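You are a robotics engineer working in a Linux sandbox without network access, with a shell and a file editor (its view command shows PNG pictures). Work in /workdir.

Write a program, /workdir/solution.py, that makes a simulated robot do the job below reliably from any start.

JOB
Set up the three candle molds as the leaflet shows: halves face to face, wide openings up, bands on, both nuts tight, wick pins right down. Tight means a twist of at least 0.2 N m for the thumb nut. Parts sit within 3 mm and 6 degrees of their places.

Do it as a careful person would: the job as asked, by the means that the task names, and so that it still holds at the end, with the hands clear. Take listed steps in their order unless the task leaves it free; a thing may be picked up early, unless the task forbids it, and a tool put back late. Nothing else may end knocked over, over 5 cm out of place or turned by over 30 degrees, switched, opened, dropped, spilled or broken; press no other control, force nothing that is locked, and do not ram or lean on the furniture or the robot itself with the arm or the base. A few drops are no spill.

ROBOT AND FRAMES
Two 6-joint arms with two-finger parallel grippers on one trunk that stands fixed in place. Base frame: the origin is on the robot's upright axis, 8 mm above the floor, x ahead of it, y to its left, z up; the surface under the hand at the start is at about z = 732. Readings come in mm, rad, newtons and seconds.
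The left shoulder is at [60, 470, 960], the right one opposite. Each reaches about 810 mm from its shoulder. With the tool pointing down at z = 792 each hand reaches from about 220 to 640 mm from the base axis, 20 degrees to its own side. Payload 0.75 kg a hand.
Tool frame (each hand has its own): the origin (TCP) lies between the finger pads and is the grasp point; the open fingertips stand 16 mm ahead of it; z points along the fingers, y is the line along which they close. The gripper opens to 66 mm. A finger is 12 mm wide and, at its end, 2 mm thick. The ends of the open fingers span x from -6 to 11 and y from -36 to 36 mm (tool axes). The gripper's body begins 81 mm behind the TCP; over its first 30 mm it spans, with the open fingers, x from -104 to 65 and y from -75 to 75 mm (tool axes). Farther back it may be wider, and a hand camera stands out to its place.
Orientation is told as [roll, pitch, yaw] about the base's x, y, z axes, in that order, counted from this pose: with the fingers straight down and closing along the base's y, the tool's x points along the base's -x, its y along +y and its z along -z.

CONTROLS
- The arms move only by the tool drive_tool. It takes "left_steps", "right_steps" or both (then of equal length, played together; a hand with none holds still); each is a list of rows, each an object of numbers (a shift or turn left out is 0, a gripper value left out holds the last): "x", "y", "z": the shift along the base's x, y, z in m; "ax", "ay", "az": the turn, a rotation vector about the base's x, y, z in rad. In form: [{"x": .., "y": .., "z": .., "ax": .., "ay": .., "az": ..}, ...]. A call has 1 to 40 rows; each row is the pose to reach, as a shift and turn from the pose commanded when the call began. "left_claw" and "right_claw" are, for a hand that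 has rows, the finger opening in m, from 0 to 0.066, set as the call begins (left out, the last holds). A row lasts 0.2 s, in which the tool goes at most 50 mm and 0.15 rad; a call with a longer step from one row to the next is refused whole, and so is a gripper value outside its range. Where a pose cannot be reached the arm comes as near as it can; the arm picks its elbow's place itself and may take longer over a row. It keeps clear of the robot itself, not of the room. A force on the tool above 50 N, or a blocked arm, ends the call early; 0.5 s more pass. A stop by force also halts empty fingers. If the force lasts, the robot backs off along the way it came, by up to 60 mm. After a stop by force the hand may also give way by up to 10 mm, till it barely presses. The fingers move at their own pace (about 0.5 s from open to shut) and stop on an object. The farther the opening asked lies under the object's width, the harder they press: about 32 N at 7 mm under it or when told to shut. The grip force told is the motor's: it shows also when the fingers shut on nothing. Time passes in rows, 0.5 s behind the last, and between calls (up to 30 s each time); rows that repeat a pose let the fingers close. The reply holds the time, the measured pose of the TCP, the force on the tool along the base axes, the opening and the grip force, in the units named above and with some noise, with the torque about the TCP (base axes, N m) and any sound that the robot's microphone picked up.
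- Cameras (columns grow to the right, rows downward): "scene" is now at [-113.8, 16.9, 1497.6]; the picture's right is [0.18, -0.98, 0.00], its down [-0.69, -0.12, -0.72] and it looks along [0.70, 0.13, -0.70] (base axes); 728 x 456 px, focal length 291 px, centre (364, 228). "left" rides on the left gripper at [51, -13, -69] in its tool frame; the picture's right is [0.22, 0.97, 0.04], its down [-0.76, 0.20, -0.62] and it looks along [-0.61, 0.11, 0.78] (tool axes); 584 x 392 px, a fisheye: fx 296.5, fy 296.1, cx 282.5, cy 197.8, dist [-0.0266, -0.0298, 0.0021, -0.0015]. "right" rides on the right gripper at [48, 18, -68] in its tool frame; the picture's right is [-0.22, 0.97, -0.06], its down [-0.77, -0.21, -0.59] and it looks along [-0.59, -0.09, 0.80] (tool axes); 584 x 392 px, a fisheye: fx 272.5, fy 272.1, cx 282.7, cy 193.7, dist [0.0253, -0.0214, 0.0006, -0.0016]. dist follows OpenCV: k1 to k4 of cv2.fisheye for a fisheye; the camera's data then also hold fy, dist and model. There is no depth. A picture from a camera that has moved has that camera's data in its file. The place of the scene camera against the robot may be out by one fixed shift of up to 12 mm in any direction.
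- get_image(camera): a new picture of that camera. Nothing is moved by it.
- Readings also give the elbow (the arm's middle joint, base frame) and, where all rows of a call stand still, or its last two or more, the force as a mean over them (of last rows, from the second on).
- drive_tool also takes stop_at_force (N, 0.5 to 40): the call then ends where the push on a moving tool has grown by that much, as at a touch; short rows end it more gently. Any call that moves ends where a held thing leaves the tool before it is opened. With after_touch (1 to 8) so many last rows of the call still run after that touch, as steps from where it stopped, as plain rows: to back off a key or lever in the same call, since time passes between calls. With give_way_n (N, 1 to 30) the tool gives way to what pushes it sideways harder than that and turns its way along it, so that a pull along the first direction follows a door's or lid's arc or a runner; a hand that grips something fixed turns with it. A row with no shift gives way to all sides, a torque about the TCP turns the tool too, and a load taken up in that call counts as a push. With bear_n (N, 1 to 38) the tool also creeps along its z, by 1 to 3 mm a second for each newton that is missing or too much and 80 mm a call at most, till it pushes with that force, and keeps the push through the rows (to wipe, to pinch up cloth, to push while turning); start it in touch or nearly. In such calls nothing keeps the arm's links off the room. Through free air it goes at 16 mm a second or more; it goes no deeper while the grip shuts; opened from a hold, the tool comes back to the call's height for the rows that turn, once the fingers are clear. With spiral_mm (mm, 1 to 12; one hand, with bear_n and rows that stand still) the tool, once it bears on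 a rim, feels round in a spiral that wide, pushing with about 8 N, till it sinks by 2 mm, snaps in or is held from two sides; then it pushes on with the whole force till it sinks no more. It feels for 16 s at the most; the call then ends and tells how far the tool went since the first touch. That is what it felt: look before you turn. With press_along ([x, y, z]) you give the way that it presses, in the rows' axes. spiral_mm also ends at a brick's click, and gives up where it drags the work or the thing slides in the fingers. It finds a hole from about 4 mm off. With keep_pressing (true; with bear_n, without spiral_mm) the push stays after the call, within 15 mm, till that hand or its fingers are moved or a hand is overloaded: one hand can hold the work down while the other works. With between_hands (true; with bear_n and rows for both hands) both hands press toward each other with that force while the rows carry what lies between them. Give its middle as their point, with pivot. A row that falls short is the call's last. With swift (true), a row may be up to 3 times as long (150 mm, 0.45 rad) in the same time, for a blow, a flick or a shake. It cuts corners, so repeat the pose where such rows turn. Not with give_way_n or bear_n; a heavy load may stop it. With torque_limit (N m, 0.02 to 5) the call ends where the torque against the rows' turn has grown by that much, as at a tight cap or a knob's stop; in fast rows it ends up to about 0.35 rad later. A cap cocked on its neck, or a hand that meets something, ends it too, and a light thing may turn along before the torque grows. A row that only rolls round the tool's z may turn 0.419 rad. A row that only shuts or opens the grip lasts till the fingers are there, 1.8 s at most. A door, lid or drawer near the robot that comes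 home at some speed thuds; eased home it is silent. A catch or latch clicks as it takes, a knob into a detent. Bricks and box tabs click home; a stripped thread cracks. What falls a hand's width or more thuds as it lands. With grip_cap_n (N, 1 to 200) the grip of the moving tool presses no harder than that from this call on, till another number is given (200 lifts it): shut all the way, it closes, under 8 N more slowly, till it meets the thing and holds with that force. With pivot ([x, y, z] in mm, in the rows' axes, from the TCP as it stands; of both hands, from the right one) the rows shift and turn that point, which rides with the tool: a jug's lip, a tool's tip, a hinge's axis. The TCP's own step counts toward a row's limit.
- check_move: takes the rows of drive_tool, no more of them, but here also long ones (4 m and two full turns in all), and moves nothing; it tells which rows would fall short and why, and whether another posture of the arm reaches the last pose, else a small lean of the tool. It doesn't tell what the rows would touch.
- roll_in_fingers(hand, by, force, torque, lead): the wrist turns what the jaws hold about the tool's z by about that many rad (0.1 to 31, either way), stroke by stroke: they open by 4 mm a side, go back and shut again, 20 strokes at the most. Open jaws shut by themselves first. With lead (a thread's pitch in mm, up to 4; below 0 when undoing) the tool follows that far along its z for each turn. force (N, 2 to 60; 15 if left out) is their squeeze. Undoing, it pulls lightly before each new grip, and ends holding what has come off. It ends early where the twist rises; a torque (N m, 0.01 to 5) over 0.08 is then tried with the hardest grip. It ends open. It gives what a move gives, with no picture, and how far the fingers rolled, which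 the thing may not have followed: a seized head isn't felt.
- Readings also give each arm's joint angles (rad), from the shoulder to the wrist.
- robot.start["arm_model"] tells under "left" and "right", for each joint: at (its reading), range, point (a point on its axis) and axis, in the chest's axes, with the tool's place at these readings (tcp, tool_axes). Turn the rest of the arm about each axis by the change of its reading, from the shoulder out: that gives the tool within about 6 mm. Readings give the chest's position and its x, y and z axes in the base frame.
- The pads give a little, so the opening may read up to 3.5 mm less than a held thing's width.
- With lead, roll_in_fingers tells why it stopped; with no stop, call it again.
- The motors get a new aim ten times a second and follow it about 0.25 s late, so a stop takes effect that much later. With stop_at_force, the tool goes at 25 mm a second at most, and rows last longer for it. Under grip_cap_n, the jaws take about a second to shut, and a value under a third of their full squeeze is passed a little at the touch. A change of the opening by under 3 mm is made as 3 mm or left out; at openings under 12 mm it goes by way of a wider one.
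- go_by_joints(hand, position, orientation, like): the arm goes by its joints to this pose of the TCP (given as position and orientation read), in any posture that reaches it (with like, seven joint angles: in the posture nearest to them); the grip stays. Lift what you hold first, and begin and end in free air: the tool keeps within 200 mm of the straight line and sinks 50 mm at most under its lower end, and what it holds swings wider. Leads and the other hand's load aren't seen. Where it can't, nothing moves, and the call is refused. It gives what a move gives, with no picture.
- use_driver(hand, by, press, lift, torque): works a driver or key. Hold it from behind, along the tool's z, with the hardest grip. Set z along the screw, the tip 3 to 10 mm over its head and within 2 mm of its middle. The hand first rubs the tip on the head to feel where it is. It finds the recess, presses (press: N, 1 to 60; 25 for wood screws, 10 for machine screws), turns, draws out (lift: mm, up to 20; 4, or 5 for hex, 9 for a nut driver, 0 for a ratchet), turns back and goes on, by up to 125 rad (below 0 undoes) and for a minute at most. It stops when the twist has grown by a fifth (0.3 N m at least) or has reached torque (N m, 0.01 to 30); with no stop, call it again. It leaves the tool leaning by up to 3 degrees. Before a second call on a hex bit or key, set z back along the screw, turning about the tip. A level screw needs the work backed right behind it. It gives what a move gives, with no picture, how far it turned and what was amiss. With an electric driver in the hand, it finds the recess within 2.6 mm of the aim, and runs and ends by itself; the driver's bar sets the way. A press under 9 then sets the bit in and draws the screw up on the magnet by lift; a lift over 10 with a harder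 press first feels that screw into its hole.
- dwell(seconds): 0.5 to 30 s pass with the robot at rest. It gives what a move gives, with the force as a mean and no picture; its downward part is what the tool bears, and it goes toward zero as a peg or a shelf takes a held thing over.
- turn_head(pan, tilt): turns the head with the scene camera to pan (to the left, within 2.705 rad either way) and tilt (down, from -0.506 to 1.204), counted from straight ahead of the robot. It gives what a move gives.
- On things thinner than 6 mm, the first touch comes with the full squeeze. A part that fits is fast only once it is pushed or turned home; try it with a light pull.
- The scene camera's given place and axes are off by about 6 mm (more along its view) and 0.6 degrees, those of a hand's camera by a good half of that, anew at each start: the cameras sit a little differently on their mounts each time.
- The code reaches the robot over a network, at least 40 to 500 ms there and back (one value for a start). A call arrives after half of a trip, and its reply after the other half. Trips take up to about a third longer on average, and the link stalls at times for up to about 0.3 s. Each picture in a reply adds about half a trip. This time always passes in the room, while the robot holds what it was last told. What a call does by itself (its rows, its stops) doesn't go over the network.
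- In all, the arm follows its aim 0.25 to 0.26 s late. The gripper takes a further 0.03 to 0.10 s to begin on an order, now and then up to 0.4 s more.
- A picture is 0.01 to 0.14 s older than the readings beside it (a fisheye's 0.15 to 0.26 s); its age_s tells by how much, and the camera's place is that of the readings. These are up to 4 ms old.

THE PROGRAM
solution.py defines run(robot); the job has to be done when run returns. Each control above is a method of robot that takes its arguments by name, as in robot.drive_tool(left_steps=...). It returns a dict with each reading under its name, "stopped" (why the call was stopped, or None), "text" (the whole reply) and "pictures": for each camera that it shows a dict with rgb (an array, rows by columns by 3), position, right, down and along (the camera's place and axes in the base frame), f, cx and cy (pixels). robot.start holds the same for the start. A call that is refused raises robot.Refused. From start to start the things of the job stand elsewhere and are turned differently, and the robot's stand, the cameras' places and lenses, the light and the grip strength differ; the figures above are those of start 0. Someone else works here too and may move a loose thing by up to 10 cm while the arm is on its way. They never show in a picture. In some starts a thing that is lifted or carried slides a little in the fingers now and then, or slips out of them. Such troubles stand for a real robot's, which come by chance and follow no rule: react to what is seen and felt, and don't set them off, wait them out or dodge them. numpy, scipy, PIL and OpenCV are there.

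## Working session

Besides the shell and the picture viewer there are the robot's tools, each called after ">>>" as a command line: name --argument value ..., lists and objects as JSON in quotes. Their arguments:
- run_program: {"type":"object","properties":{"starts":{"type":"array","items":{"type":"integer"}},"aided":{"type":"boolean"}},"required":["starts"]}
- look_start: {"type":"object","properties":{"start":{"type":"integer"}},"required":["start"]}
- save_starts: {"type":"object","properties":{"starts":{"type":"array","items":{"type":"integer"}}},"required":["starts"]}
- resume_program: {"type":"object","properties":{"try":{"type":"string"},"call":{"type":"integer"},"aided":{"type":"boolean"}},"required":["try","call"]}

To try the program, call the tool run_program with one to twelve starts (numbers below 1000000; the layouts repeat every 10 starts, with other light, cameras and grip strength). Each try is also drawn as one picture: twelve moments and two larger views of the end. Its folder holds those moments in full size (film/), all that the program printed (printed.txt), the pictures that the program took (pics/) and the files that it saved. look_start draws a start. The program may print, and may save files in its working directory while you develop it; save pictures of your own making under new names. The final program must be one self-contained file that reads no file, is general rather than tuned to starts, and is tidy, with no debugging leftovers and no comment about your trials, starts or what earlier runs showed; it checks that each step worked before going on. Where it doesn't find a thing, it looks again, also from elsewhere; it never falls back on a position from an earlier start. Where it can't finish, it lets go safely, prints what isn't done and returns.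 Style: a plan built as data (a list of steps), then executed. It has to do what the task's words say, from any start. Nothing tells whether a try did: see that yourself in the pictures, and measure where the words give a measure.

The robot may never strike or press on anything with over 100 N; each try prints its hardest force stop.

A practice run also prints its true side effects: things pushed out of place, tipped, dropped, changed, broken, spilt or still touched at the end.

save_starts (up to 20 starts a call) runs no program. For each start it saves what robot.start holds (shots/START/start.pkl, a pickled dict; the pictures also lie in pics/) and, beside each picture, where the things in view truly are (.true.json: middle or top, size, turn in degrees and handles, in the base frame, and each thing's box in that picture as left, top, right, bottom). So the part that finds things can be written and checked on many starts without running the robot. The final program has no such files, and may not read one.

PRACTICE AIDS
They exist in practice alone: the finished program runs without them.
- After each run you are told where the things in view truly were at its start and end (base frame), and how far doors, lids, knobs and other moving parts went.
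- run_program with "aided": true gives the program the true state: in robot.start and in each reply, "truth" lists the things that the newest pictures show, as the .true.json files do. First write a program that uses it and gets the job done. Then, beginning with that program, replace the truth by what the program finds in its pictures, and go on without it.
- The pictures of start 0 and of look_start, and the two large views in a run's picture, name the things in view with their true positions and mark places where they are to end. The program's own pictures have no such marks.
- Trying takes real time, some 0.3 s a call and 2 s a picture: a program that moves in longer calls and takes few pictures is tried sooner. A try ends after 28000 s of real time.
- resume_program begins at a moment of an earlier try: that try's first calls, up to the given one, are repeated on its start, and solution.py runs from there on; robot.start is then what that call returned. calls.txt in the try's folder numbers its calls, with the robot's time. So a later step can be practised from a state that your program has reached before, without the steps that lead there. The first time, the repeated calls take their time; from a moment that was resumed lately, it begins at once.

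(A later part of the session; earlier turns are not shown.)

```bash
cd /workdir && cat src/e_arms.py src/g_room.py
```

```text
# --------------------------------------------------------------------------
# The arms
# --------------------------------------------------------------------------

JOINT_OFFSET = np.array([0.02, 0.01, 0.012, 0.05, 0.05, 0.05])
JOINT_DRIFT = np.array([0.7, 0.8, 0.8, 1.5, 1.5, 3.0]) / 1000
JOINT_FRICTION = np.array([1.8, 10.5, 6.5, 3.0, 3.8, 3.0]) / 1000
WIDE_OPEN = 66


class Arm(Linkage):
    """One arm. Its true joint angles are the read ones plus a fixed offset and a drift that changes as it moves.

    The joints are soft: each comes to rest behind its command by its sag and its friction.
    trim is what has been found of that lag beyond the usual.
    """

    def __init__(self, belief, start, side):
        super().__init__(start, side)
        self.side = side
        self.offset = Unknown(belief, np.zeros(6), np.diag(JOINT_OFFSET ** 2))
        self.drift = Unknown(belief, np.zeros(6), np.diag(JOINT_DRIFT ** 2))
        self.reading = self.joints(read_pose(start, side))
        self.signs = np.sign((np.delete(start["arm_model"][side]["axis"], 2, 0) * self.chain(self.reading)[2]).sum(1))
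        self.command = self.reading + 0.7 * self.sag(self.reading)
        self.trim, self.way, self.friction = np.zeros(6), np.zeros(6), JOINT_FRICTION.copy()
        self.opening, self.twist = start[side + "_gripper_width"], 0.0
        self.camera = Frame(belief, self, inverse(read_pose(start, side)) @ View(start["pictures"][side]).given,
                            np.zeros((6, 6)))

    def read(self, reply):
        """Merge the read tool pose and the read joint angles."""
        q = self.joints(read_pose(reply, self.side))
        J = self.motion(q) / np.array([0.1] * 3 + [0.0009] * 3)[:, None]
        apart = wrap(self.signs * np.delete(reply[self.side + "_joint angles"], 2) - q)
        if np.abs(apart).max() < 0.02:
            q = q + np.linalg.solve(J.T @ J * 0.0006 ** 2 + np.eye(6), apart)
        kept = np.exp(-norm(q - self.reading) / 0.8 - min(0.02, 10 * norm(q - self.reading)))
        self.drift.value = kept * self.drift.value
        self.drift.renew(kept * self.drift.own(), np.diag((1 - kept ** 2) * JOINT_DRIFT ** 2))
        self.reading, self.opening = q, reply[self.side + "_gripper_width"]
        self.twist = reply[self.side + "_ft_torque"][2]

    def angles(self):
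        return self.reading + self.offset.value + self.drift.value

    def pose(self):
        return self.forward(self.angles())

    def jacobian(self):
        return self.motion(self.angles()) @ (self.offset.own() + self.drift.own())

    def solids(self):
        T = self.pose()
        return [solid.placed(T) for solid in hand_solids(self.opening)]

    def sag(self, q):
        T, places, _ = self.chain(q)
        out = (apply(T, -110 * Z) - places) @ rot(q[0] * Z)[:, 0]
        return np.array([0, -3.6e-5 * out[1], -3.2e-5 * out[2], 0, 0, 0])

    def commands(self, path):
        """The commands that take the arm through these true joint angles."""
        last, commands = self.angles(), []
        for q in path:
            moving = np.abs(q - last) > 0.0006
            self.way = np.where(moving, np.sign(q - last), self.way)
            last = np.where(moving, q, last)
            commands.append(q - self.offset.value - self.drift.value
                            + self.sag(q) + self.friction * self.way + self.trim)
        return list(np.clip(commands, self.limits[:, 0] + 0.03, self.limits[:, 1] - 0.03))

    def strain(self):
        """How much farther than usual the joints are behind their command."""
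        return self.command - self.reading - self.sag(self.angles()) - self.trim

    def note_lag(self, gain):
        """Learn from where the arm came to rest in free air."""
        lag = np.clip(self.strain() - self.friction * self.way, -0.02, 0.02)
        self.trim = np.clip(self.trim + gain * lag, -0.08, 0.08)
        self.friction = np.clip(self.friction + 0.1 * gain * lag * self.way, 0.4 * JOINT_FRICTION, 2 * JOINT_FRICTION)

    def rows(self, commands):
        """The commands as rows of drive_tool."""
        origin, rows = self.forward(self.command), []
        for T in map(self.forward, commands):
            step = np.r_[(T[:3, 3] - origin[:3, 3]) / 1000, rotvec(T[:3, :3] @ origin[:3, :3].T)]
            rows.append(dict(zip(("x", "y", "z", "ax", "ay", "az"), step.tolist())))
        self.command = commands[-1]
        return rows

    def stride(self, q0, q1, mm, rad):
        """How many rows of at most that length lie between two postures."""
        steps = np.array([self.motion(q) @ (q1 - q0) for q in np.linspace(q0, q1, 3)])
        return int(max(norm(steps[:, :3], axis=1).max() / mm, norm(steps[:, 3:], axis=1).max() / rad,
                       np.abs(q1 - q0).max() / (1.6 * rad))) + 1

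    def swing(self, q0, q1):
        """A path that is straight in the joints."""
        return list(np.linspace(q0, q1, self.stride(q0, q1, 42, 0.13) + 1)[1:])

    def line(self, T0, T1, mm=20):
        """A path that is straight in the room."""
        step = log(inverse(T0) @ T1)
        count = int(max(norm(step[:3]) / mm, norm(step[3:]) / 0.1)) + 1
        return [self.joints(T0 @ exp(step * (i + 1) / count)) for i in range(count)]

    def raised(self, T, mm):
        """A pose that much higher, drawn in toward the shoulder where it would be out of reach."""
        T = shifted(T, max(mm, 0) * Z)
        wrist = backed(T, self.hand)[:3, 3] - self.shoulder
        reach = np.sqrt(max((0.985 * (self.upper + self.fore)) ** 2 - wrist[2] ** 2, 0))
        return shifted(T, unit(wrist * (1, 1, 0)) * min(0, reach - norm(wrist[:2])) * (mm > 0))

    def path_slack(self, path):
        """The least slack along a path; below zero also where a joint would have to jump."""
        return min(min(map(self.slack, path)), 0.9 - np.abs(np.diff(path, axis=0)).max(initial=0))

    def cloud(self):
        """Balls (x, y, z, radius) that cover the arm."""
        T, places, _ = self.chain(self.angles())
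        limbs = np.vstack([np.linspace(places[1], places[2], 6), np.linspace(places[2], places[3], 8)])
        hand = np.vstack([np.linspace(solid.centre, solid.corners, 3).reshape(-1, 3) for solid in self.solids()])
        return np.vstack([balls(limbs, 70), balls(hand, 20)])
# --------------------------------------------------------------------------
# Grips, clearances, routes and viewpoints
# --------------------------------------------------------------------------

BACK_OFF, SPARE_OPENING = 45, 10


class Body:
    """Solids that move with the tool."""

    def __init__(self, solids):
        self.planes = np.vstack([solid.planes for solid in solids])
        self.starts = np.cumsum([0] + [len(solid.planes) for solid in solids[:-1]])
        self.corners = np.vstack([solid.corners for solid in solids])
        self.low, self.high = self.corners.min(0), self.corners.max(0)

    def gap(self, T, cloud):
        points, reach = apply(inverse(T), cloud[:, :3]), cloud[:, 3:] + 40
        near = ((points > self.low - reach) & (points < self.high + reach)).all(1)
        distances = np.maximum.reduceat(self.planes[:, :3] @ points[near].T + self.planes[:, 3:], self.starts)
        return (distances - cloud[near, 3]).min(initial=40)

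    def lowest(self, T):
        return (self.corners @ T[2, :3]).min() + T[2, 3]


PALM = Body(HAND_BODY)


class Grip:
    """A way to hold a part: the fingers close along a heading and their tips pass a point by some depth."""

    def __init__(self, point, across, width, depth, lean, roll, merit, tip):
        self.point, self.width, self.merit = np.array(point, float), width, merit
        self.R = rot((across - 90) * DEG * Z) @ rot(lean * DEG * Y) @ TOOL_DOWN @ rot(roll * DEG * Z)
        self.reach = self.R @ (tip - depth * Z)

    def tool(self, T, scale):
        """The tool's pose for a part at T; a part that seems nearly level is taken as level."""
        up = T[:3, :3] @ np.round(T[2, :3])
        R = (rot(np.cross(up, Z)) if angle(up, Z) < 4 * DEG else np.eye(3)) @ T[:3, :3]
        return pose(apply(T, scale * self.point) - R @ self.reach, R @ self.R)


def grips(point, across, width, leans, depth=0, merit=1.0, best=None, camera_above=1.0, tip=TIP):
    """Grips at these leans, with the camera on either side; they count less the farther from the best lean."""
    best = abs(leans[0]) if best is None else best
    return [Grip(point, across, width, depth, lean, roll,
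                 merit * (1 - abs(abs(lean) - best) / 200) * (camera_above if lean * (roll - 90) < 0 else 1), tip)
            for lean in leans for roll in (0, 180)]


def either_way(*leans):
    return sorted({sign * lean for lean in leans for sign in (1, -1)}, key=abs)


# fitting: grips in which a part can be put in its place; others: grips that only do for moving it;
# alike: turns that leave it the same; lift: how far it is first raised; keys: the points that have to line up;
# play: how far (mm, degrees) it may lie from the middle of its seat.
Handling = namedtuple("Handling", "fitting others alike lift keys play")
HANDLING = {
    "half": Handling(
        grips((0, 0, 81), 0, 42, either_way(0, 15, 25, 32, 40), best=25, camera_above=0.8)
        + sum((grips((x, 0, 79), 90, 19, either_way(0, 15, 30), 0, 0.6) for x in (-16, 16)), []),
        grips((0, 0, 79), 0, 42, either_way(55, 68, 80), merit=0.9)
        + sum((grips((0, 0, 77), a, 46, either_way(55, 68, 80), 12, 0.6) for a in (-24, 24)), [])
        + sum((grips((0, 0, 77), a, 43, either_way(68, 80), 18, 0.4) for a in (-45, 45)), [])
        + sum((grips((x, 0, 79), 90, 19, either_way(45, 55, 68, 80), 0, 0.7) for x in (-16, 16)), []),
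        AS_IS, 40, [(-21, 0, 0), (21, 0, 0)], ((0.5, 0.4, 0.3), (0.5, 0.4, 0.7))),
    "band": Handling(
        grips((0, 0, 7), 90, 45.8, either_way(0, 12, 24, 33)) + grips((0, 0, 7), 0, 49.6, either_way(0, 12, 24, 33)),
        sum((grips((x, y, 6), 90 * (x == 0), 3, either_way(0, 20, 35), merit=0.5)
             for x, y in ((-23.3, 0), (23.3, 0), (0, -21.4), (0, 21.4))), []),
        turns(Z, 0, 180), 30, [(-21, 0, 0), (21, 0, 0)], ((0.9, 0.8, 0.4), 1)),
    "plate": Handling(
        grips((0, 0, 2), 90, 52, either_way(0, 10, 20, 28, 35)),
        [], turns(Z, 0, 180), 30, [(x, 0, 0) for x in STUDS], (0.4, (0.4, 0.1, 0.15))),
    "bridge": Handling(
        grips((0, 0, 16), 90, 16, either_way(0, 10, 20, 28, 35)),
        [], turns(Z, 0, 180), 30, [(x, 0, 0) for x in STUDS], (0.4, (0.4, 0.1, 0.15))),
    "nut": Handling(
        grips((0, 0, 6.5), 90, 28, [0], tip=TIP * Z)[:1], grips((0, 0, 8), 90, 28, [15, 28, 36], merit=0.9),
        turns(Z, *range(0, 360, 30)), 30, [(0, 0, 0)], (0.3, 1)),
    "pin": Handling(
        grips((0, 0, 130.5), 90, 15, [15, 30, 45, 60, 75], 4),
        [], turns(Z, *range(0, 360, 15)), 45, [(0, 0, 0)], (0.5, 0.4)),
}
STUD_GRIPS = {x: sum((grips((x, 0, 118), a, 8, [30, 45, 60, 75], 8, best=45) for a in range(0, 360, 15)), [])
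              for x in STUDS}


def arm_gap(arm, q, body, cloud):
    """How near the hand, its load or the forearm come to the balls of a cloud."""
    T, places, _ = arm.chain(q)
    along = unit(places[3] - places[2])
    beside = cloud[:, :3] - places[2]
    beside -= np.outer(np.clip(beside @ along, 0, arm.fore), along)
    return min(body.gap(T, cloud), (norm(beside, axis=1) - cloud[:, 3]).min() - 45)


class Room:
    """What stands in a hand's way just now."""

    def __init__(self, scene, without=(), arm=None):
        self.table = scene.kit.table
        self.walls = [SLAB] + scene.walls
        parts = [part for part in scene.parts if part not in without and part.trust > 0]
        self.cloud = np.vstack([SLAB_EDGE, scene.pin_block] + [part.cloud() for part in parts]
                               + ([] if arm is None else [arm.cloud()]))

    def gap(self, arm, q, body):
        T = arm.forward(q)
        return min(arm_gap(arm, q, body, self.cloud), PALM.lowest(T) - self.table - 12,
                   *(wall.distance(apply(T, body.corners)).min() for wall in self.walls))

    def rate(self, arm, T, width, lift):
        """From 0 to 1: how well the hand can take or leave a part at this tool pose."""
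        if arm.slack(arm.joints(T)) < 0:
            return 0
        poses = [backed(T, BACK_OFF), backed(T, BACK_OFF / 2), T] + [shifted(T, h * lift * Z) for h in (0.3, 0.6, 1)]
        path = [arm.joints(P) for P in poses]
        slack = arm.path_slack(path)
        body = open_hand(round(min(width + SPARE_OPENING, WIDE_OPEN)))
        if slack < 0 or body.lowest(T) < self.table - 3:
            return 0
        gap = min(self.gap(arm, q, body) for q in path)
        return ramp(gap, 0, 8) * (0.1 + 0.9 * ramp(slack, 0, 0.25))

    def way_up(self, arm, T, body, back, level):
        """The postures from a tool pose, first back along the fingers and then up to a level over the table."""
        P = backed(T, back)
        return ([arm.joints(T)] + arm.line(T, P) * (back > 0)
                + arm.line(P, arm.raised(P, self.table + level - body.lowest(P))))

    def route(self, arm, T, body):
        """A path to a tool pose, by way of the lowest level that is clear, and how well it keeps its distance."""
        start, best = arm.pose(), (-np.inf, None)
        near = max(norm(apply(start, body.corners) - apply(T, body.corners), axis=1)) < 70
        for out, back, level in itertools.product((0, 110), (0, 110), (0, 125, 180, 230)[not near:]):
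            up, down = self.way_up(arm, start, body, back, level), self.way_up(arm, T, body, out, level)[::-1]
            across = arm.swing(up[-1], down[0])
            path = [arm.angles()] + up[1:] + across + down[1:]
            gaps = np.array([self.gap(arm, q, body) for q in path])
            gone = np.clip(np.arange(len(path)) + 1 - len(up), 0, len(across))
            needs = np.minimum(min(gaps[0], 10) + 6 * gone, gaps[-1].clip(1, 10) + 6 * (len(across) - gone)).clip(max=25)
            merit = 1 + min(0, ((gaps - needs) / needs.clip(5)).min()) + 4 * min(0, arm.path_slack(path) + 0.05)
            if merit > best[0]:
                best = merit, path[1:]
                self.why = out, back, level, gaps.min(), gaps.argmin(), arm.path_slack(path), len(up), len(across), len(down)  # DEV
            if merit > 0.7:
                break
        return best

    def vantage(self, arm, points, solids, distance, slope, blind=0 * X):
        """A tool pose from which the camera sees the points, best from that far and steep, not along blind."""
        target, now, options = points.mean(0), arm.angles(), []
        gaze = rot(np.cross(unit(TIP + 18 * X - arm.camera.value[:3, 3]), Z))
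        for yaw, down, spin in itertools.product(range(0, 360, 20), range(15, 90, 15), range(0, 360, 60)):
            look = rot(yaw * DEG * Z) @ rot((90 + down) * DEG * Y)
            R = look @ rot(spin * DEG * Z) @ gaze
            for farther in (1, 1.3, 1.7, 2.2):
                T = pose(target - farther * distance * look[:, 2] - R @ arm.camera.value[:3, 3], R)
                q = arm.joints(T)
                if arm.slack(q) > 0.1:
                    options.append((1.5 * farther + abs(down - slope) / 30 + 0.12 * norm(q - now)
                                    + norm(backed(T, arm.hand)[:3, 3] - arm.shoulder) / 300
                                    + 3 * (unit(look[:2, 2]) @ blind[:2]) ** 2, T, q))
        body, best, blocked = open_hand(WIDE_OPEN), (np.inf, None), 0
        for cost, T, q in sorted(options, key=lambda option: option[0]):
            if cost > best[0] or blocked > 20:
                break
            if body.lowest(T) > self.table + 60 and self.gap(arm, q, body) > 25:
                to_camera = inverse(T @ arm.camera.value)
                seen = apply(to_camera, points)
                cost += 5 * hidden(seen, in_the_way([s.placed(to_camera) for s in solids], seen), 1, 6).mean()
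                if cost < best[0] and self.route(arm, T, body)[0] > 0.4:
                    best = cost, T
                blocked += cost < best[0]
        return best[1]


@lru_cache(None)
def open_hand(opening):
    return Body(hand_solids(opening))
```

```bash
cd /workdir && cat src/h_rig.py src/i_hands.py
```

```text
# --------------------------------------------------------------------------
# Driving the robot and looking at things
# --------------------------------------------------------------------------

PARKED = {"left": pose((290, 500, 1040), TOOL_DOWN), "right": pose((290, -500, 1040), TOOL_DOWN)}
# The stretches of the table that each hand looks over, their y counted from the base's first place.
LOOKOUTS = {"left": [(480, 60), (680, 120), (660, 380), (420, 380), (320, 150)],
            "right": [(480, -80), (620, -280), (520, -420), (340, -300)]}


class Trouble(Exception):
    """Something didn't work; the step may be tried again."""


class Rig(Scene):
    def __init__(self, robot):
        super().__init__(robot.start)
        self.robot, self.head, self.base = robot, None, None
        self.walls, self.pin_block, self.middle = [], np.zeros((0, 4)), 0
        self.random = np.random.default_rng(0)

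    def other(self, arm):
        return self.arms[arm is self.arms[0]]

    def call(self, control, **arguments):
        reply = getattr(self.robot, control)(**arguments)
        for arm in self.arms:
            arm.read(reply)
        return reply

    def play(self, commands, openings=None, **options):
        """Send each arm its commands, a row each, and set the openings given."""
        count = max(map(len, commands.values()))
        table = {arm: [arm.command] + list(qs) + [qs[-1]] * (count - len(qs)) for arm, qs in commands.items()}
        rows = {arm: [] for arm in table}
        for i in range(count):
            pieces = max(arm.stride(qs[i], qs[i + 1], 49, 0.147) for arm, qs in table.items())
            for arm, qs in table.items():
                rows[arm] += list(np.linspace(qs[i], qs[i + 1], pieces + 1)[1:])
        for arm, opening in (openings or {}).items():
            options[arm.side + "_claw"] = float(np.clip(opening, 0, WIDE_OPEN)) / 1000
        for first in range(0, max(map(len, rows.values())), 40):
            steps = {arm.side + "_steps": arm.rows(qs[first:first + 40]) for arm, qs in rows.items()}
            reply = self.call("drive_tool", **steps, **options)
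            short = bool(reply["stopped"]) or "out of reach" in reply["text"]
            astray = [arm for arm in rows if short and (reply["stopped"] or np.abs(arm.strain()).max() > 0.025)]
            for arm in astray:
                arm.command = arm.command - arm.strain()
            if astray:
                raise Trouble("a move ended early: " + (reply["stopped"] or "out of reach"))

    def move(self, paths, openings=None, gain=0.6):
        """Follow paths of true joint angles and come to rest; with a gain, they end in free air."""
        self.play({arm: arm.commands(path + path[-1:]) for arm, path in paths.items()}, openings)
        for arm in paths:
            arm.note_lag(gain)

    def glide(self, arm, T, mm=12, gain=0.6, opening=None):
        """Go straight to a tool pose, that many mm a row."""
        self.move({arm: arm.line(arm.pose(), T, mm)}, None if opening is None else {arm: opening}, gain)

    def settle(self, arm, T, points=(TIP,), within=0.8):
        """Go to a tool pose in free air and correct till these points of the tool frame are there."""
        for attempt in range(4):
            self.glide(arm, T, 6, 0.4 if attempt else 0.6)
            if norm((apply(arm.pose(), points) - apply(T, points)) * (1, 1, 0.5), axis=1).max() < within:
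                break

    def set_fingers(self, openings, rows=4, **options):
        self.play({arm: [arm.command] * rows for arm in openings}, openings, **options)

    def travel(self, arm, T, opening=None):
        """Go to a tool pose over whatever is in the way; the other arm makes room if it has to."""
        load = self.held(arm)
        body = Body(hand_solids(max(arm.opening, opening or 0))
                    + ([solid.placed(load.value) for solid in load.shape.solids] if load else []))
        other, parking = self.other(arm), T is PARKED[arm.side]
        if not parking and not self.held(other):
            cloud = other.cloud()
            if min(arm_gap(arm, q, body, cloud) for q in Room(self, [load]).route(arm, T, body)[1]) < 35:
                self.park(other)
        room = Room(self, [load], other)
        merit, path = room.route(arm, T, body)
        if merit < 0.7: note('  route merit', merit, arm.side, arm.pose()[:3, 3], T[:3, 3], other.pose()[:3, 3], *room.why)  # DEV
        if merit < 0 and not parking:
            raise Trouble("there is no clear way for the hand")
        self.move({arm: path}, None if opening is None else {arm: opening})
        if load:
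            load.shake(2, 3, arm.pose()[:3, 3])

    def park(self, *arms):
        for arm in sorted(arms, key=lambda arm: -arm.pose()[2, 3]):
            if norm(arm.pose()[:3, 3] - PARKED[arm.side][:3, 3]) > 30:
                self.travel(arm, PARKED[arm.side])

    def picture(self, camera):
        return View(self.robot.get_image(camera=camera)["pictures"][camera])

    def look(self, arm, focus=None):
        """Take a picture with a hand camera and learn from it; gives the view and the fits."""
        view = self.picture(arm.side)
        snapshot(self, focus)  # DEV
        fits = self.follow(view, arm.camera, focus)
        overlay(view, fits.values(), arm.side)  # DEV
        note('  look', arm.side, *[f"{'*' * (p is focus)}{p.name}:{f.score:.2f}/{f.surprise:.0f}" for p, f in fits.items() if p is focus or p is self.base or not f.good()])  # DEV
        return view, fits

    def face(self, arms, points, distance, slope, blind=0 * X, ignoring=()):
        """Bring the first of these arms that can to where its camera shows the points; gives that arm."""
        for arm in arms:
            other = self.other(arm)
            solids = [solid for part in self.parts if part not in ignoring for solid in part.solids()]
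            if not self.held(other) and norm(other.pose()[:2, 3] - points.mean(0)[:2]) < 330:
                self.park(other)
            T = Room(self, (), other).vantage(arm, points, solids + other.solids() + [SLAB], distance, slope, blind)
            if T is not None:
                self.travel(arm, T, WIDE_OPEN)
                return arm
        return None

    def free_arms(self, point):
        """The empty-handed arms, the one nearer to the point first."""
        return sorted((arm for arm in self.arms if not self.held(arm)), key=lambda arm: norm(arm.shoulder - point))

    def overview(self):
        """A picture of the whole table with the arms out of the way."""
        self.park(*self.arms)
        view = self.picture("scene")
        self.head = self.head or Frame(self.belief, None, view.given, spread(9, 0.6))
        fits = self.follow(view, self.head)
        overlay(view, fits.values(), 'scene')  # DEV
        return view

    def table_tones(self):
        """How each cell of the table differs in tone from the bare mat."""
        view = self.overview()
        tones = view.sample(view.tones, view.project(apply(inverse(self.head.pose()), GRID + self.kit.table * Z)))
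        mat = (np.abs(GRID[..., 1] - self.middle) < 560) & (GRID[..., 0] > 224)
        return np.where(mat[..., None], tones - np.median(tones[mat & (GRID[..., 0] < 600)], axis=0), -1)

    def sweep(self, names, fallen=False, enough=lambda: False):
        """Look over the table with the hand cameras for parts of these kinds."""
        for stretches in itertools.zip_longest(*LOOKOUTS.values()):
            for arm, stretch in zip(self.arms, stretches):
                if stretch is None or self.held(arm) or enough():
                    continue
                spot = np.r_[stretch + self.random.normal(0, 40 * fallen, 2), self.kit.table + 30] + self.middle * Y
                if self.face([arm], spot[None], 330, 60, ignoring=self.parts):
                    view, _ = self.look(arm)
                    for name in filter(self.missing, names):
                        self.discover(view, arm.camera, name, fallen=fallen)

    def inspect(self, part):
        """Look at a loose part and what lies around it from close by; tells whether it is there."""
        distance = max(180, part.shape.high[0] * 1.8)
        arm = self.face(self.free_arms(part.middle()), apply(part.pose(), part.shape.points[::12]), distance,
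                        45 if part.name == "pin" else 60, ignoring=[part])
        if arm is None:
            self.drop(part)
            return False
        part.shake((1, 1, 0.3), (0.3, 0.3, 3))
        view, _ = self.look(arm, part)
        around = WORK_AREA[norm(WORK_AREA[:, :2] - part.middle()[:2], axis=1) < 170]
        if self.try_turns(part, view, arm.camera).merit() > NEW_SCORE:
            part.trust = 3
        else:
            note('  lost', part.name, part.middle())  # DEV
            self.drop(part)
        for name in filter(self.missing, LOOSE_KINDS):
            self.discover(view, arm.camera, name, around, fallen=name == part.name)
        return part in self.parts

    def search_for(self, name):
        """Make sure that a loose part of this kind is known."""
        if not self.loose(name):
            self.discover(self.overview(), self.head, name, fallen=True)
        self.sweep([name], True, lambda: self.loose(name))
        if not self.loose(name):
            raise Trouble(f"no {name} is to be seen")
# --------------------------------------------------------------------------
# Picking parts up and putting them down
# --------------------------------------------------------------------------

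Hold = namedtuple("Hold", "rating arm grip turn")
NO_HOLD, ANY_HOLD = Hold(0, None, None, None), Hold(1, None, None, None)


def best_pair(takes, leaves=None):
    """The hold that does best both for taking and for leaving a part."""
    leaves = dict.fromkeys(takes, ANY_HOLD) if leaves is None else leaves
    return max((hold._replace(rating=hold.rating * leaves[key].rating * hold.grip.merit)
                for key, hold in takes.items() if key in leaves), key=lambda hold: hold.rating, default=NO_HOLD)


class Hands(Rig):
    def holds(self, room, name, T, lift, keys):
        """Of the (arm, grip) pairs, those that work on a part at T, best first."""
        found = []
        for arm, grip in keys:
            best = NO_HOLD
            for turn in HANDLING[name].alike:
                rating = room.rate(arm, grip.tool(T @ pose(R=turn), self.kit.scale), grip.width * self.kit.scale, lift)
                if rating > best.rating:
                    best = Hold(rating, arm, grip, turn)
                if rating == 1:
                    break
            found += [best] * int(best.rating > 0)
        return {hold[1:3]: hold for hold in sorted(found, key=lambda hold: -hold.rating * hold.grip.merit)}

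    def takes(self, part):
        handling = HANDLING[part.name]
        return self.holds(Room(self, [part]), part.name, part.pose(), handling.lift,
                          itertools.product(self.arms, handling.fitting + handling.others))

    def bare_places(self, part, keep_out=None):
        """Poses in which the part could stand on the bare mat, with how roomy they are (0 to 1), in random order."""
        bare = (np.abs(self.table_tones()) < (0.035, 0.035, 0.35)).all(-1)
        taken = np.vstack([other.cloud()[:, :2] for other in self.parts if other.parent not in self.arms])
        bare &= cKDTree(taken).query(GRID[..., :2])[0] > CELL
        for solid in self.base.solids()[:1] + [keep_out] * (keep_out is not None):
            bare &= solid.distance(WORK_AREA + (self.kit.table + 10) * Z).reshape(bare.shape) > 0
        space = CELL * ndimage.distance_transform_edt(bare)
        places = []
        for spot in self.random.permutation(GRID[(space > 25) & (GRID[..., 0] < 620)])[:1500]:
            T = pose(spot + self.kit.table * Z, rot(self.random.uniform(-np.pi, np.pi) * Z))
            cells = (part.cloud(T)[::3, :2] - GRID[0, 0, :2]) / CELL
            least = ndimage.map_coordinates(space, cells.T, order=1).min()
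            if least > 14:
                places.append((0.3 + 0.7 * ramp(least, 14, 45), T))
        return places

    def stopover(self, part, takes, leaves, keep_out=None):
        """The best hold and place for standing a part on the table so that it can then be left as wanted."""
        places, room = self.bare_places(part, keep_out), Room(self, [part])
        firsts, seconds = ([key for arm in self.arms for key in [key for key in holds if key[0] is arm][:8]]
                           for holds in (takes, leaves))
        limit = best_pair(takes).rating
        best = 0, None, None
        reach = [max(min(norm((arm.shoulder - T[:3, 3])[:2]) for arm, _ in keys) for keys in (firsts, seconds or firsts))
                 for _, T in places * bool(firsts)]
        places = sorted(((roominess * (1 - ramp(far, 500, 750)), T) for (roominess, T), far in zip(places, reach)),
                        key=lambda place: -round(place[0], 1))
        for tried, (roominess, T) in enumerate(places):
            if best[0] > limit * roominess * (1 - tried / 400):
                break
            first = best_pair(takes, self.holds(room, part.name, T, 30, firsts))
            if first.rating * roominess > best[0]:
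                second = best_pair(self.holds(room, part.name, T, 30, seconds), leaves)
                rating = first.rating * roominess * (0.01 + second.rating)
                if rating > best[0]:
                    best = rating, first, T
        return best

    def pick(self, part, hold, lift=0):
        arm, width = hold.arm, hold.grip.width * self.kit.scale
        part.relabel(hold.turn)
        T = hold.grip.tool(part.pose(), self.kit.scale)
        note('pick', part.name, part.middle(), arm.side, 'rating', hold.rating, 'lean', angle(T[:3, 2], -Z) / DEG, 'width', width, 'camera', 'above' if T[2, 0] > 0 else 'below')  # DEV
        self.travel(arm, backed(T, BACK_OFF), WIDE_OPEN)
        for _ in range(3):
            fit = self.look(arm, part)[1].get(part)
            before, T = T, hold.grip.tool(part.pose(), self.kit.scale)
            change = log(inverse(before) @ T)
            if fit is None or not fit.good() or norm(change[:3]) > 20 or norm(change[3:]) > 15 * DEG:
                raise Trouble(f"the {part.name} isn't where it was")
            if norm(change[:3]) < 3:
                break
            self.glide(arm, backed(T, BACK_OFF))
        self.glide(arm, backed(T, 25), opening=width + SPARE_OPENING + 4)
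        self.settle(arm, T, within=1.2)
        part.attach(arm)
        part.width = width
        self.set_fingers({arm: 0})
        note('  width', arm.opening, 'of', width)  # DEV
        part.shake(1.5, 2)
        if abs(arm.opening + 1 - width) > 6:
            self.let_go(arm, None)
            raise Trouble(f"the fingers missed the {part.name}")
        self.glide(arm, shifted(T, max(lift, HANDLING[part.name].lift) * Z), 8)

    def let_go(self, arm, parent):
        """Open the fingers and draw them back; the part stays with its new parent."""
        part = self.held(arm)
        part.attach(parent)
        part.shake(1.5, 2)
        self.set_fingers({arm: arm.opening + SPARE_OPENING})
        self.glide(arm, backed(arm.pose(), BACK_OFF), 8)

    def check_load(self, arm):
        """See how the part sits in the fingers; tells whether it was made out."""
        part = self.held(arm)
        for _ in range(3):
            if arm.opening < part.width / 2 - 1:
                self.drop(part)
                raise Trouble(f"the {part.name} has slipped out")
            fit = self.look(arm, part)[1].get(part)
            if fit is not None and fit.good():
                return True
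            part.shake(4, 10, arm.pose()[:3, 3])
        return False

    def best_turn(self, arm, T, lift):
        """Of the poses that look the same as T, the one in which the held part is best left."""
        part = self.held(arm)
        room = Room(self, [part])
        options = [T @ pose(R=turn) for turn in HANDLING[part.name].alike]
        ratings = [room.rate(arm, P @ inverse(part.value), arm.opening, lift) for P in options]
        if max(ratings) == 0:
            raise Trouble(f"the {part.name} can't be put there as it is held")
        return options[np.argmax(ratings)]

    def put_down(self, arm, T):
        part = self.held(arm)
        self.check_load(arm)
        T = self.best_turn(arm, T, 25)
        note('put down', part.name, T[:3, 3])  # DEV
        self.travel(arm, shifted(T, 25 * Z) @ inverse(part.value))
        self.check_load(arm)
        T[2, 3] = self.kit.table
        self.settle(arm, shifted(T, 6 * Z) @ inverse(part.value), within=2)
        self.glide(arm, shifted(T, -4 * Z) @ inverse(part.value), 2, gain=0)
        note('  rests at', part.pose()[2, 3] - self.kit.table)  # DEV
        self.let_go(arm, None)

    def put_away(self, arm):
        """Stand the held part on any bare place."""
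        part = self.held(arm)
        places, room = self.bare_places(part)[:300], Room(self, [part])
        ratings = [roominess * room.rate(arm, T @ inverse(part.value), arm.opening, 25) for roominess, T in places]
        if not any(ratings):
            raise Trouble(f"there is no place for the {part.name}")
        self.put_down(arm, places[np.argmax(ratings)][1])

    def fetch(self, name, T, lift):
        """Pick up a part of this kind so that it can be left at T; gives the arm."""
        inspected = []
        for _ in range(12):
            self.search_for(name)
            near = [part for part in self.loose(name) if norm(part.pose()[:2, 3] - T[:2, 3]) < 25]
            leaves = self.holds(Room(self, near), name, T, lift, itertools.product(self.arms, HANDLING[name].fitting))
            takes = {part: self.takes(part) for part in near or self.loose(name)}
            part = max(takes, key=lambda part: min(best_pair(takes[part], leaves).rating, 0.7) + 0.1 * part.trust
                       + 0.3 * best_pair(takes[part]).rating + 0.2 * (part in inspected))
            if part not in inspected:
                self.inspect(part)
                inspected.append(part)
                continue
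            hold = best_pair(takes[part], leaves)
            if hold.rating < 0.3 and name != "pin":
                rating, first, place = self.stopover(part, takes[part], leaves)
                note('  direct', hold.rating, 'stopover', rating, 'leaves', [round(h.rating, 2) for h in leaves.values()][:3])  # DEV
                if rating > max(1.5 * hold.rating, 0.001):
                    self.pick(part, first, lift * bool(near))
                    self.put_down(first.arm, place)
                    inspected.remove(part)
                    continue
            if hold.rating > 0.02:
                self.pick(part, hold, lift * bool(near))
                return hold.arm
            self.make_room(part)
        raise Trouble(f"no {name} could be taken")

    def make_room(self, part):
        """Move the nearest neighbour of a part that the fingers can't get at."""
        gaps = {other: cKDTree(other.cloud()[:, :2]).query(part.middle()[:2])[0] for other in self.loose()
                if other is not part and other.name not in ("base", "pin")}
        neighbour = min(gaps, key=gaps.get, default=None)
        if neighbour is None or gaps[neighbour] > 130:
            raise Trouble(f"the {part.name} can't be reached")
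        self.set_aside(neighbour, block((-120, -120, -99), (120, 120, 99)).placed(pose(part.middle())))

    def set_aside(self, part, keep_out):
        if not self.inspect(part):
            return
        from_above = dict.fromkeys(itertools.product(self.arms, HANDLING[part.name].fitting[:2]), ANY_HOLD)
        _, hold, place = self.stopover(part, self.takes(part), from_above, keep_out)
        if hold is None:
            raise Trouble(f"the {part.name} can't be moved out of the way")
        self.pick(part, hold)
        self.put_down(hold.arm, place)
```

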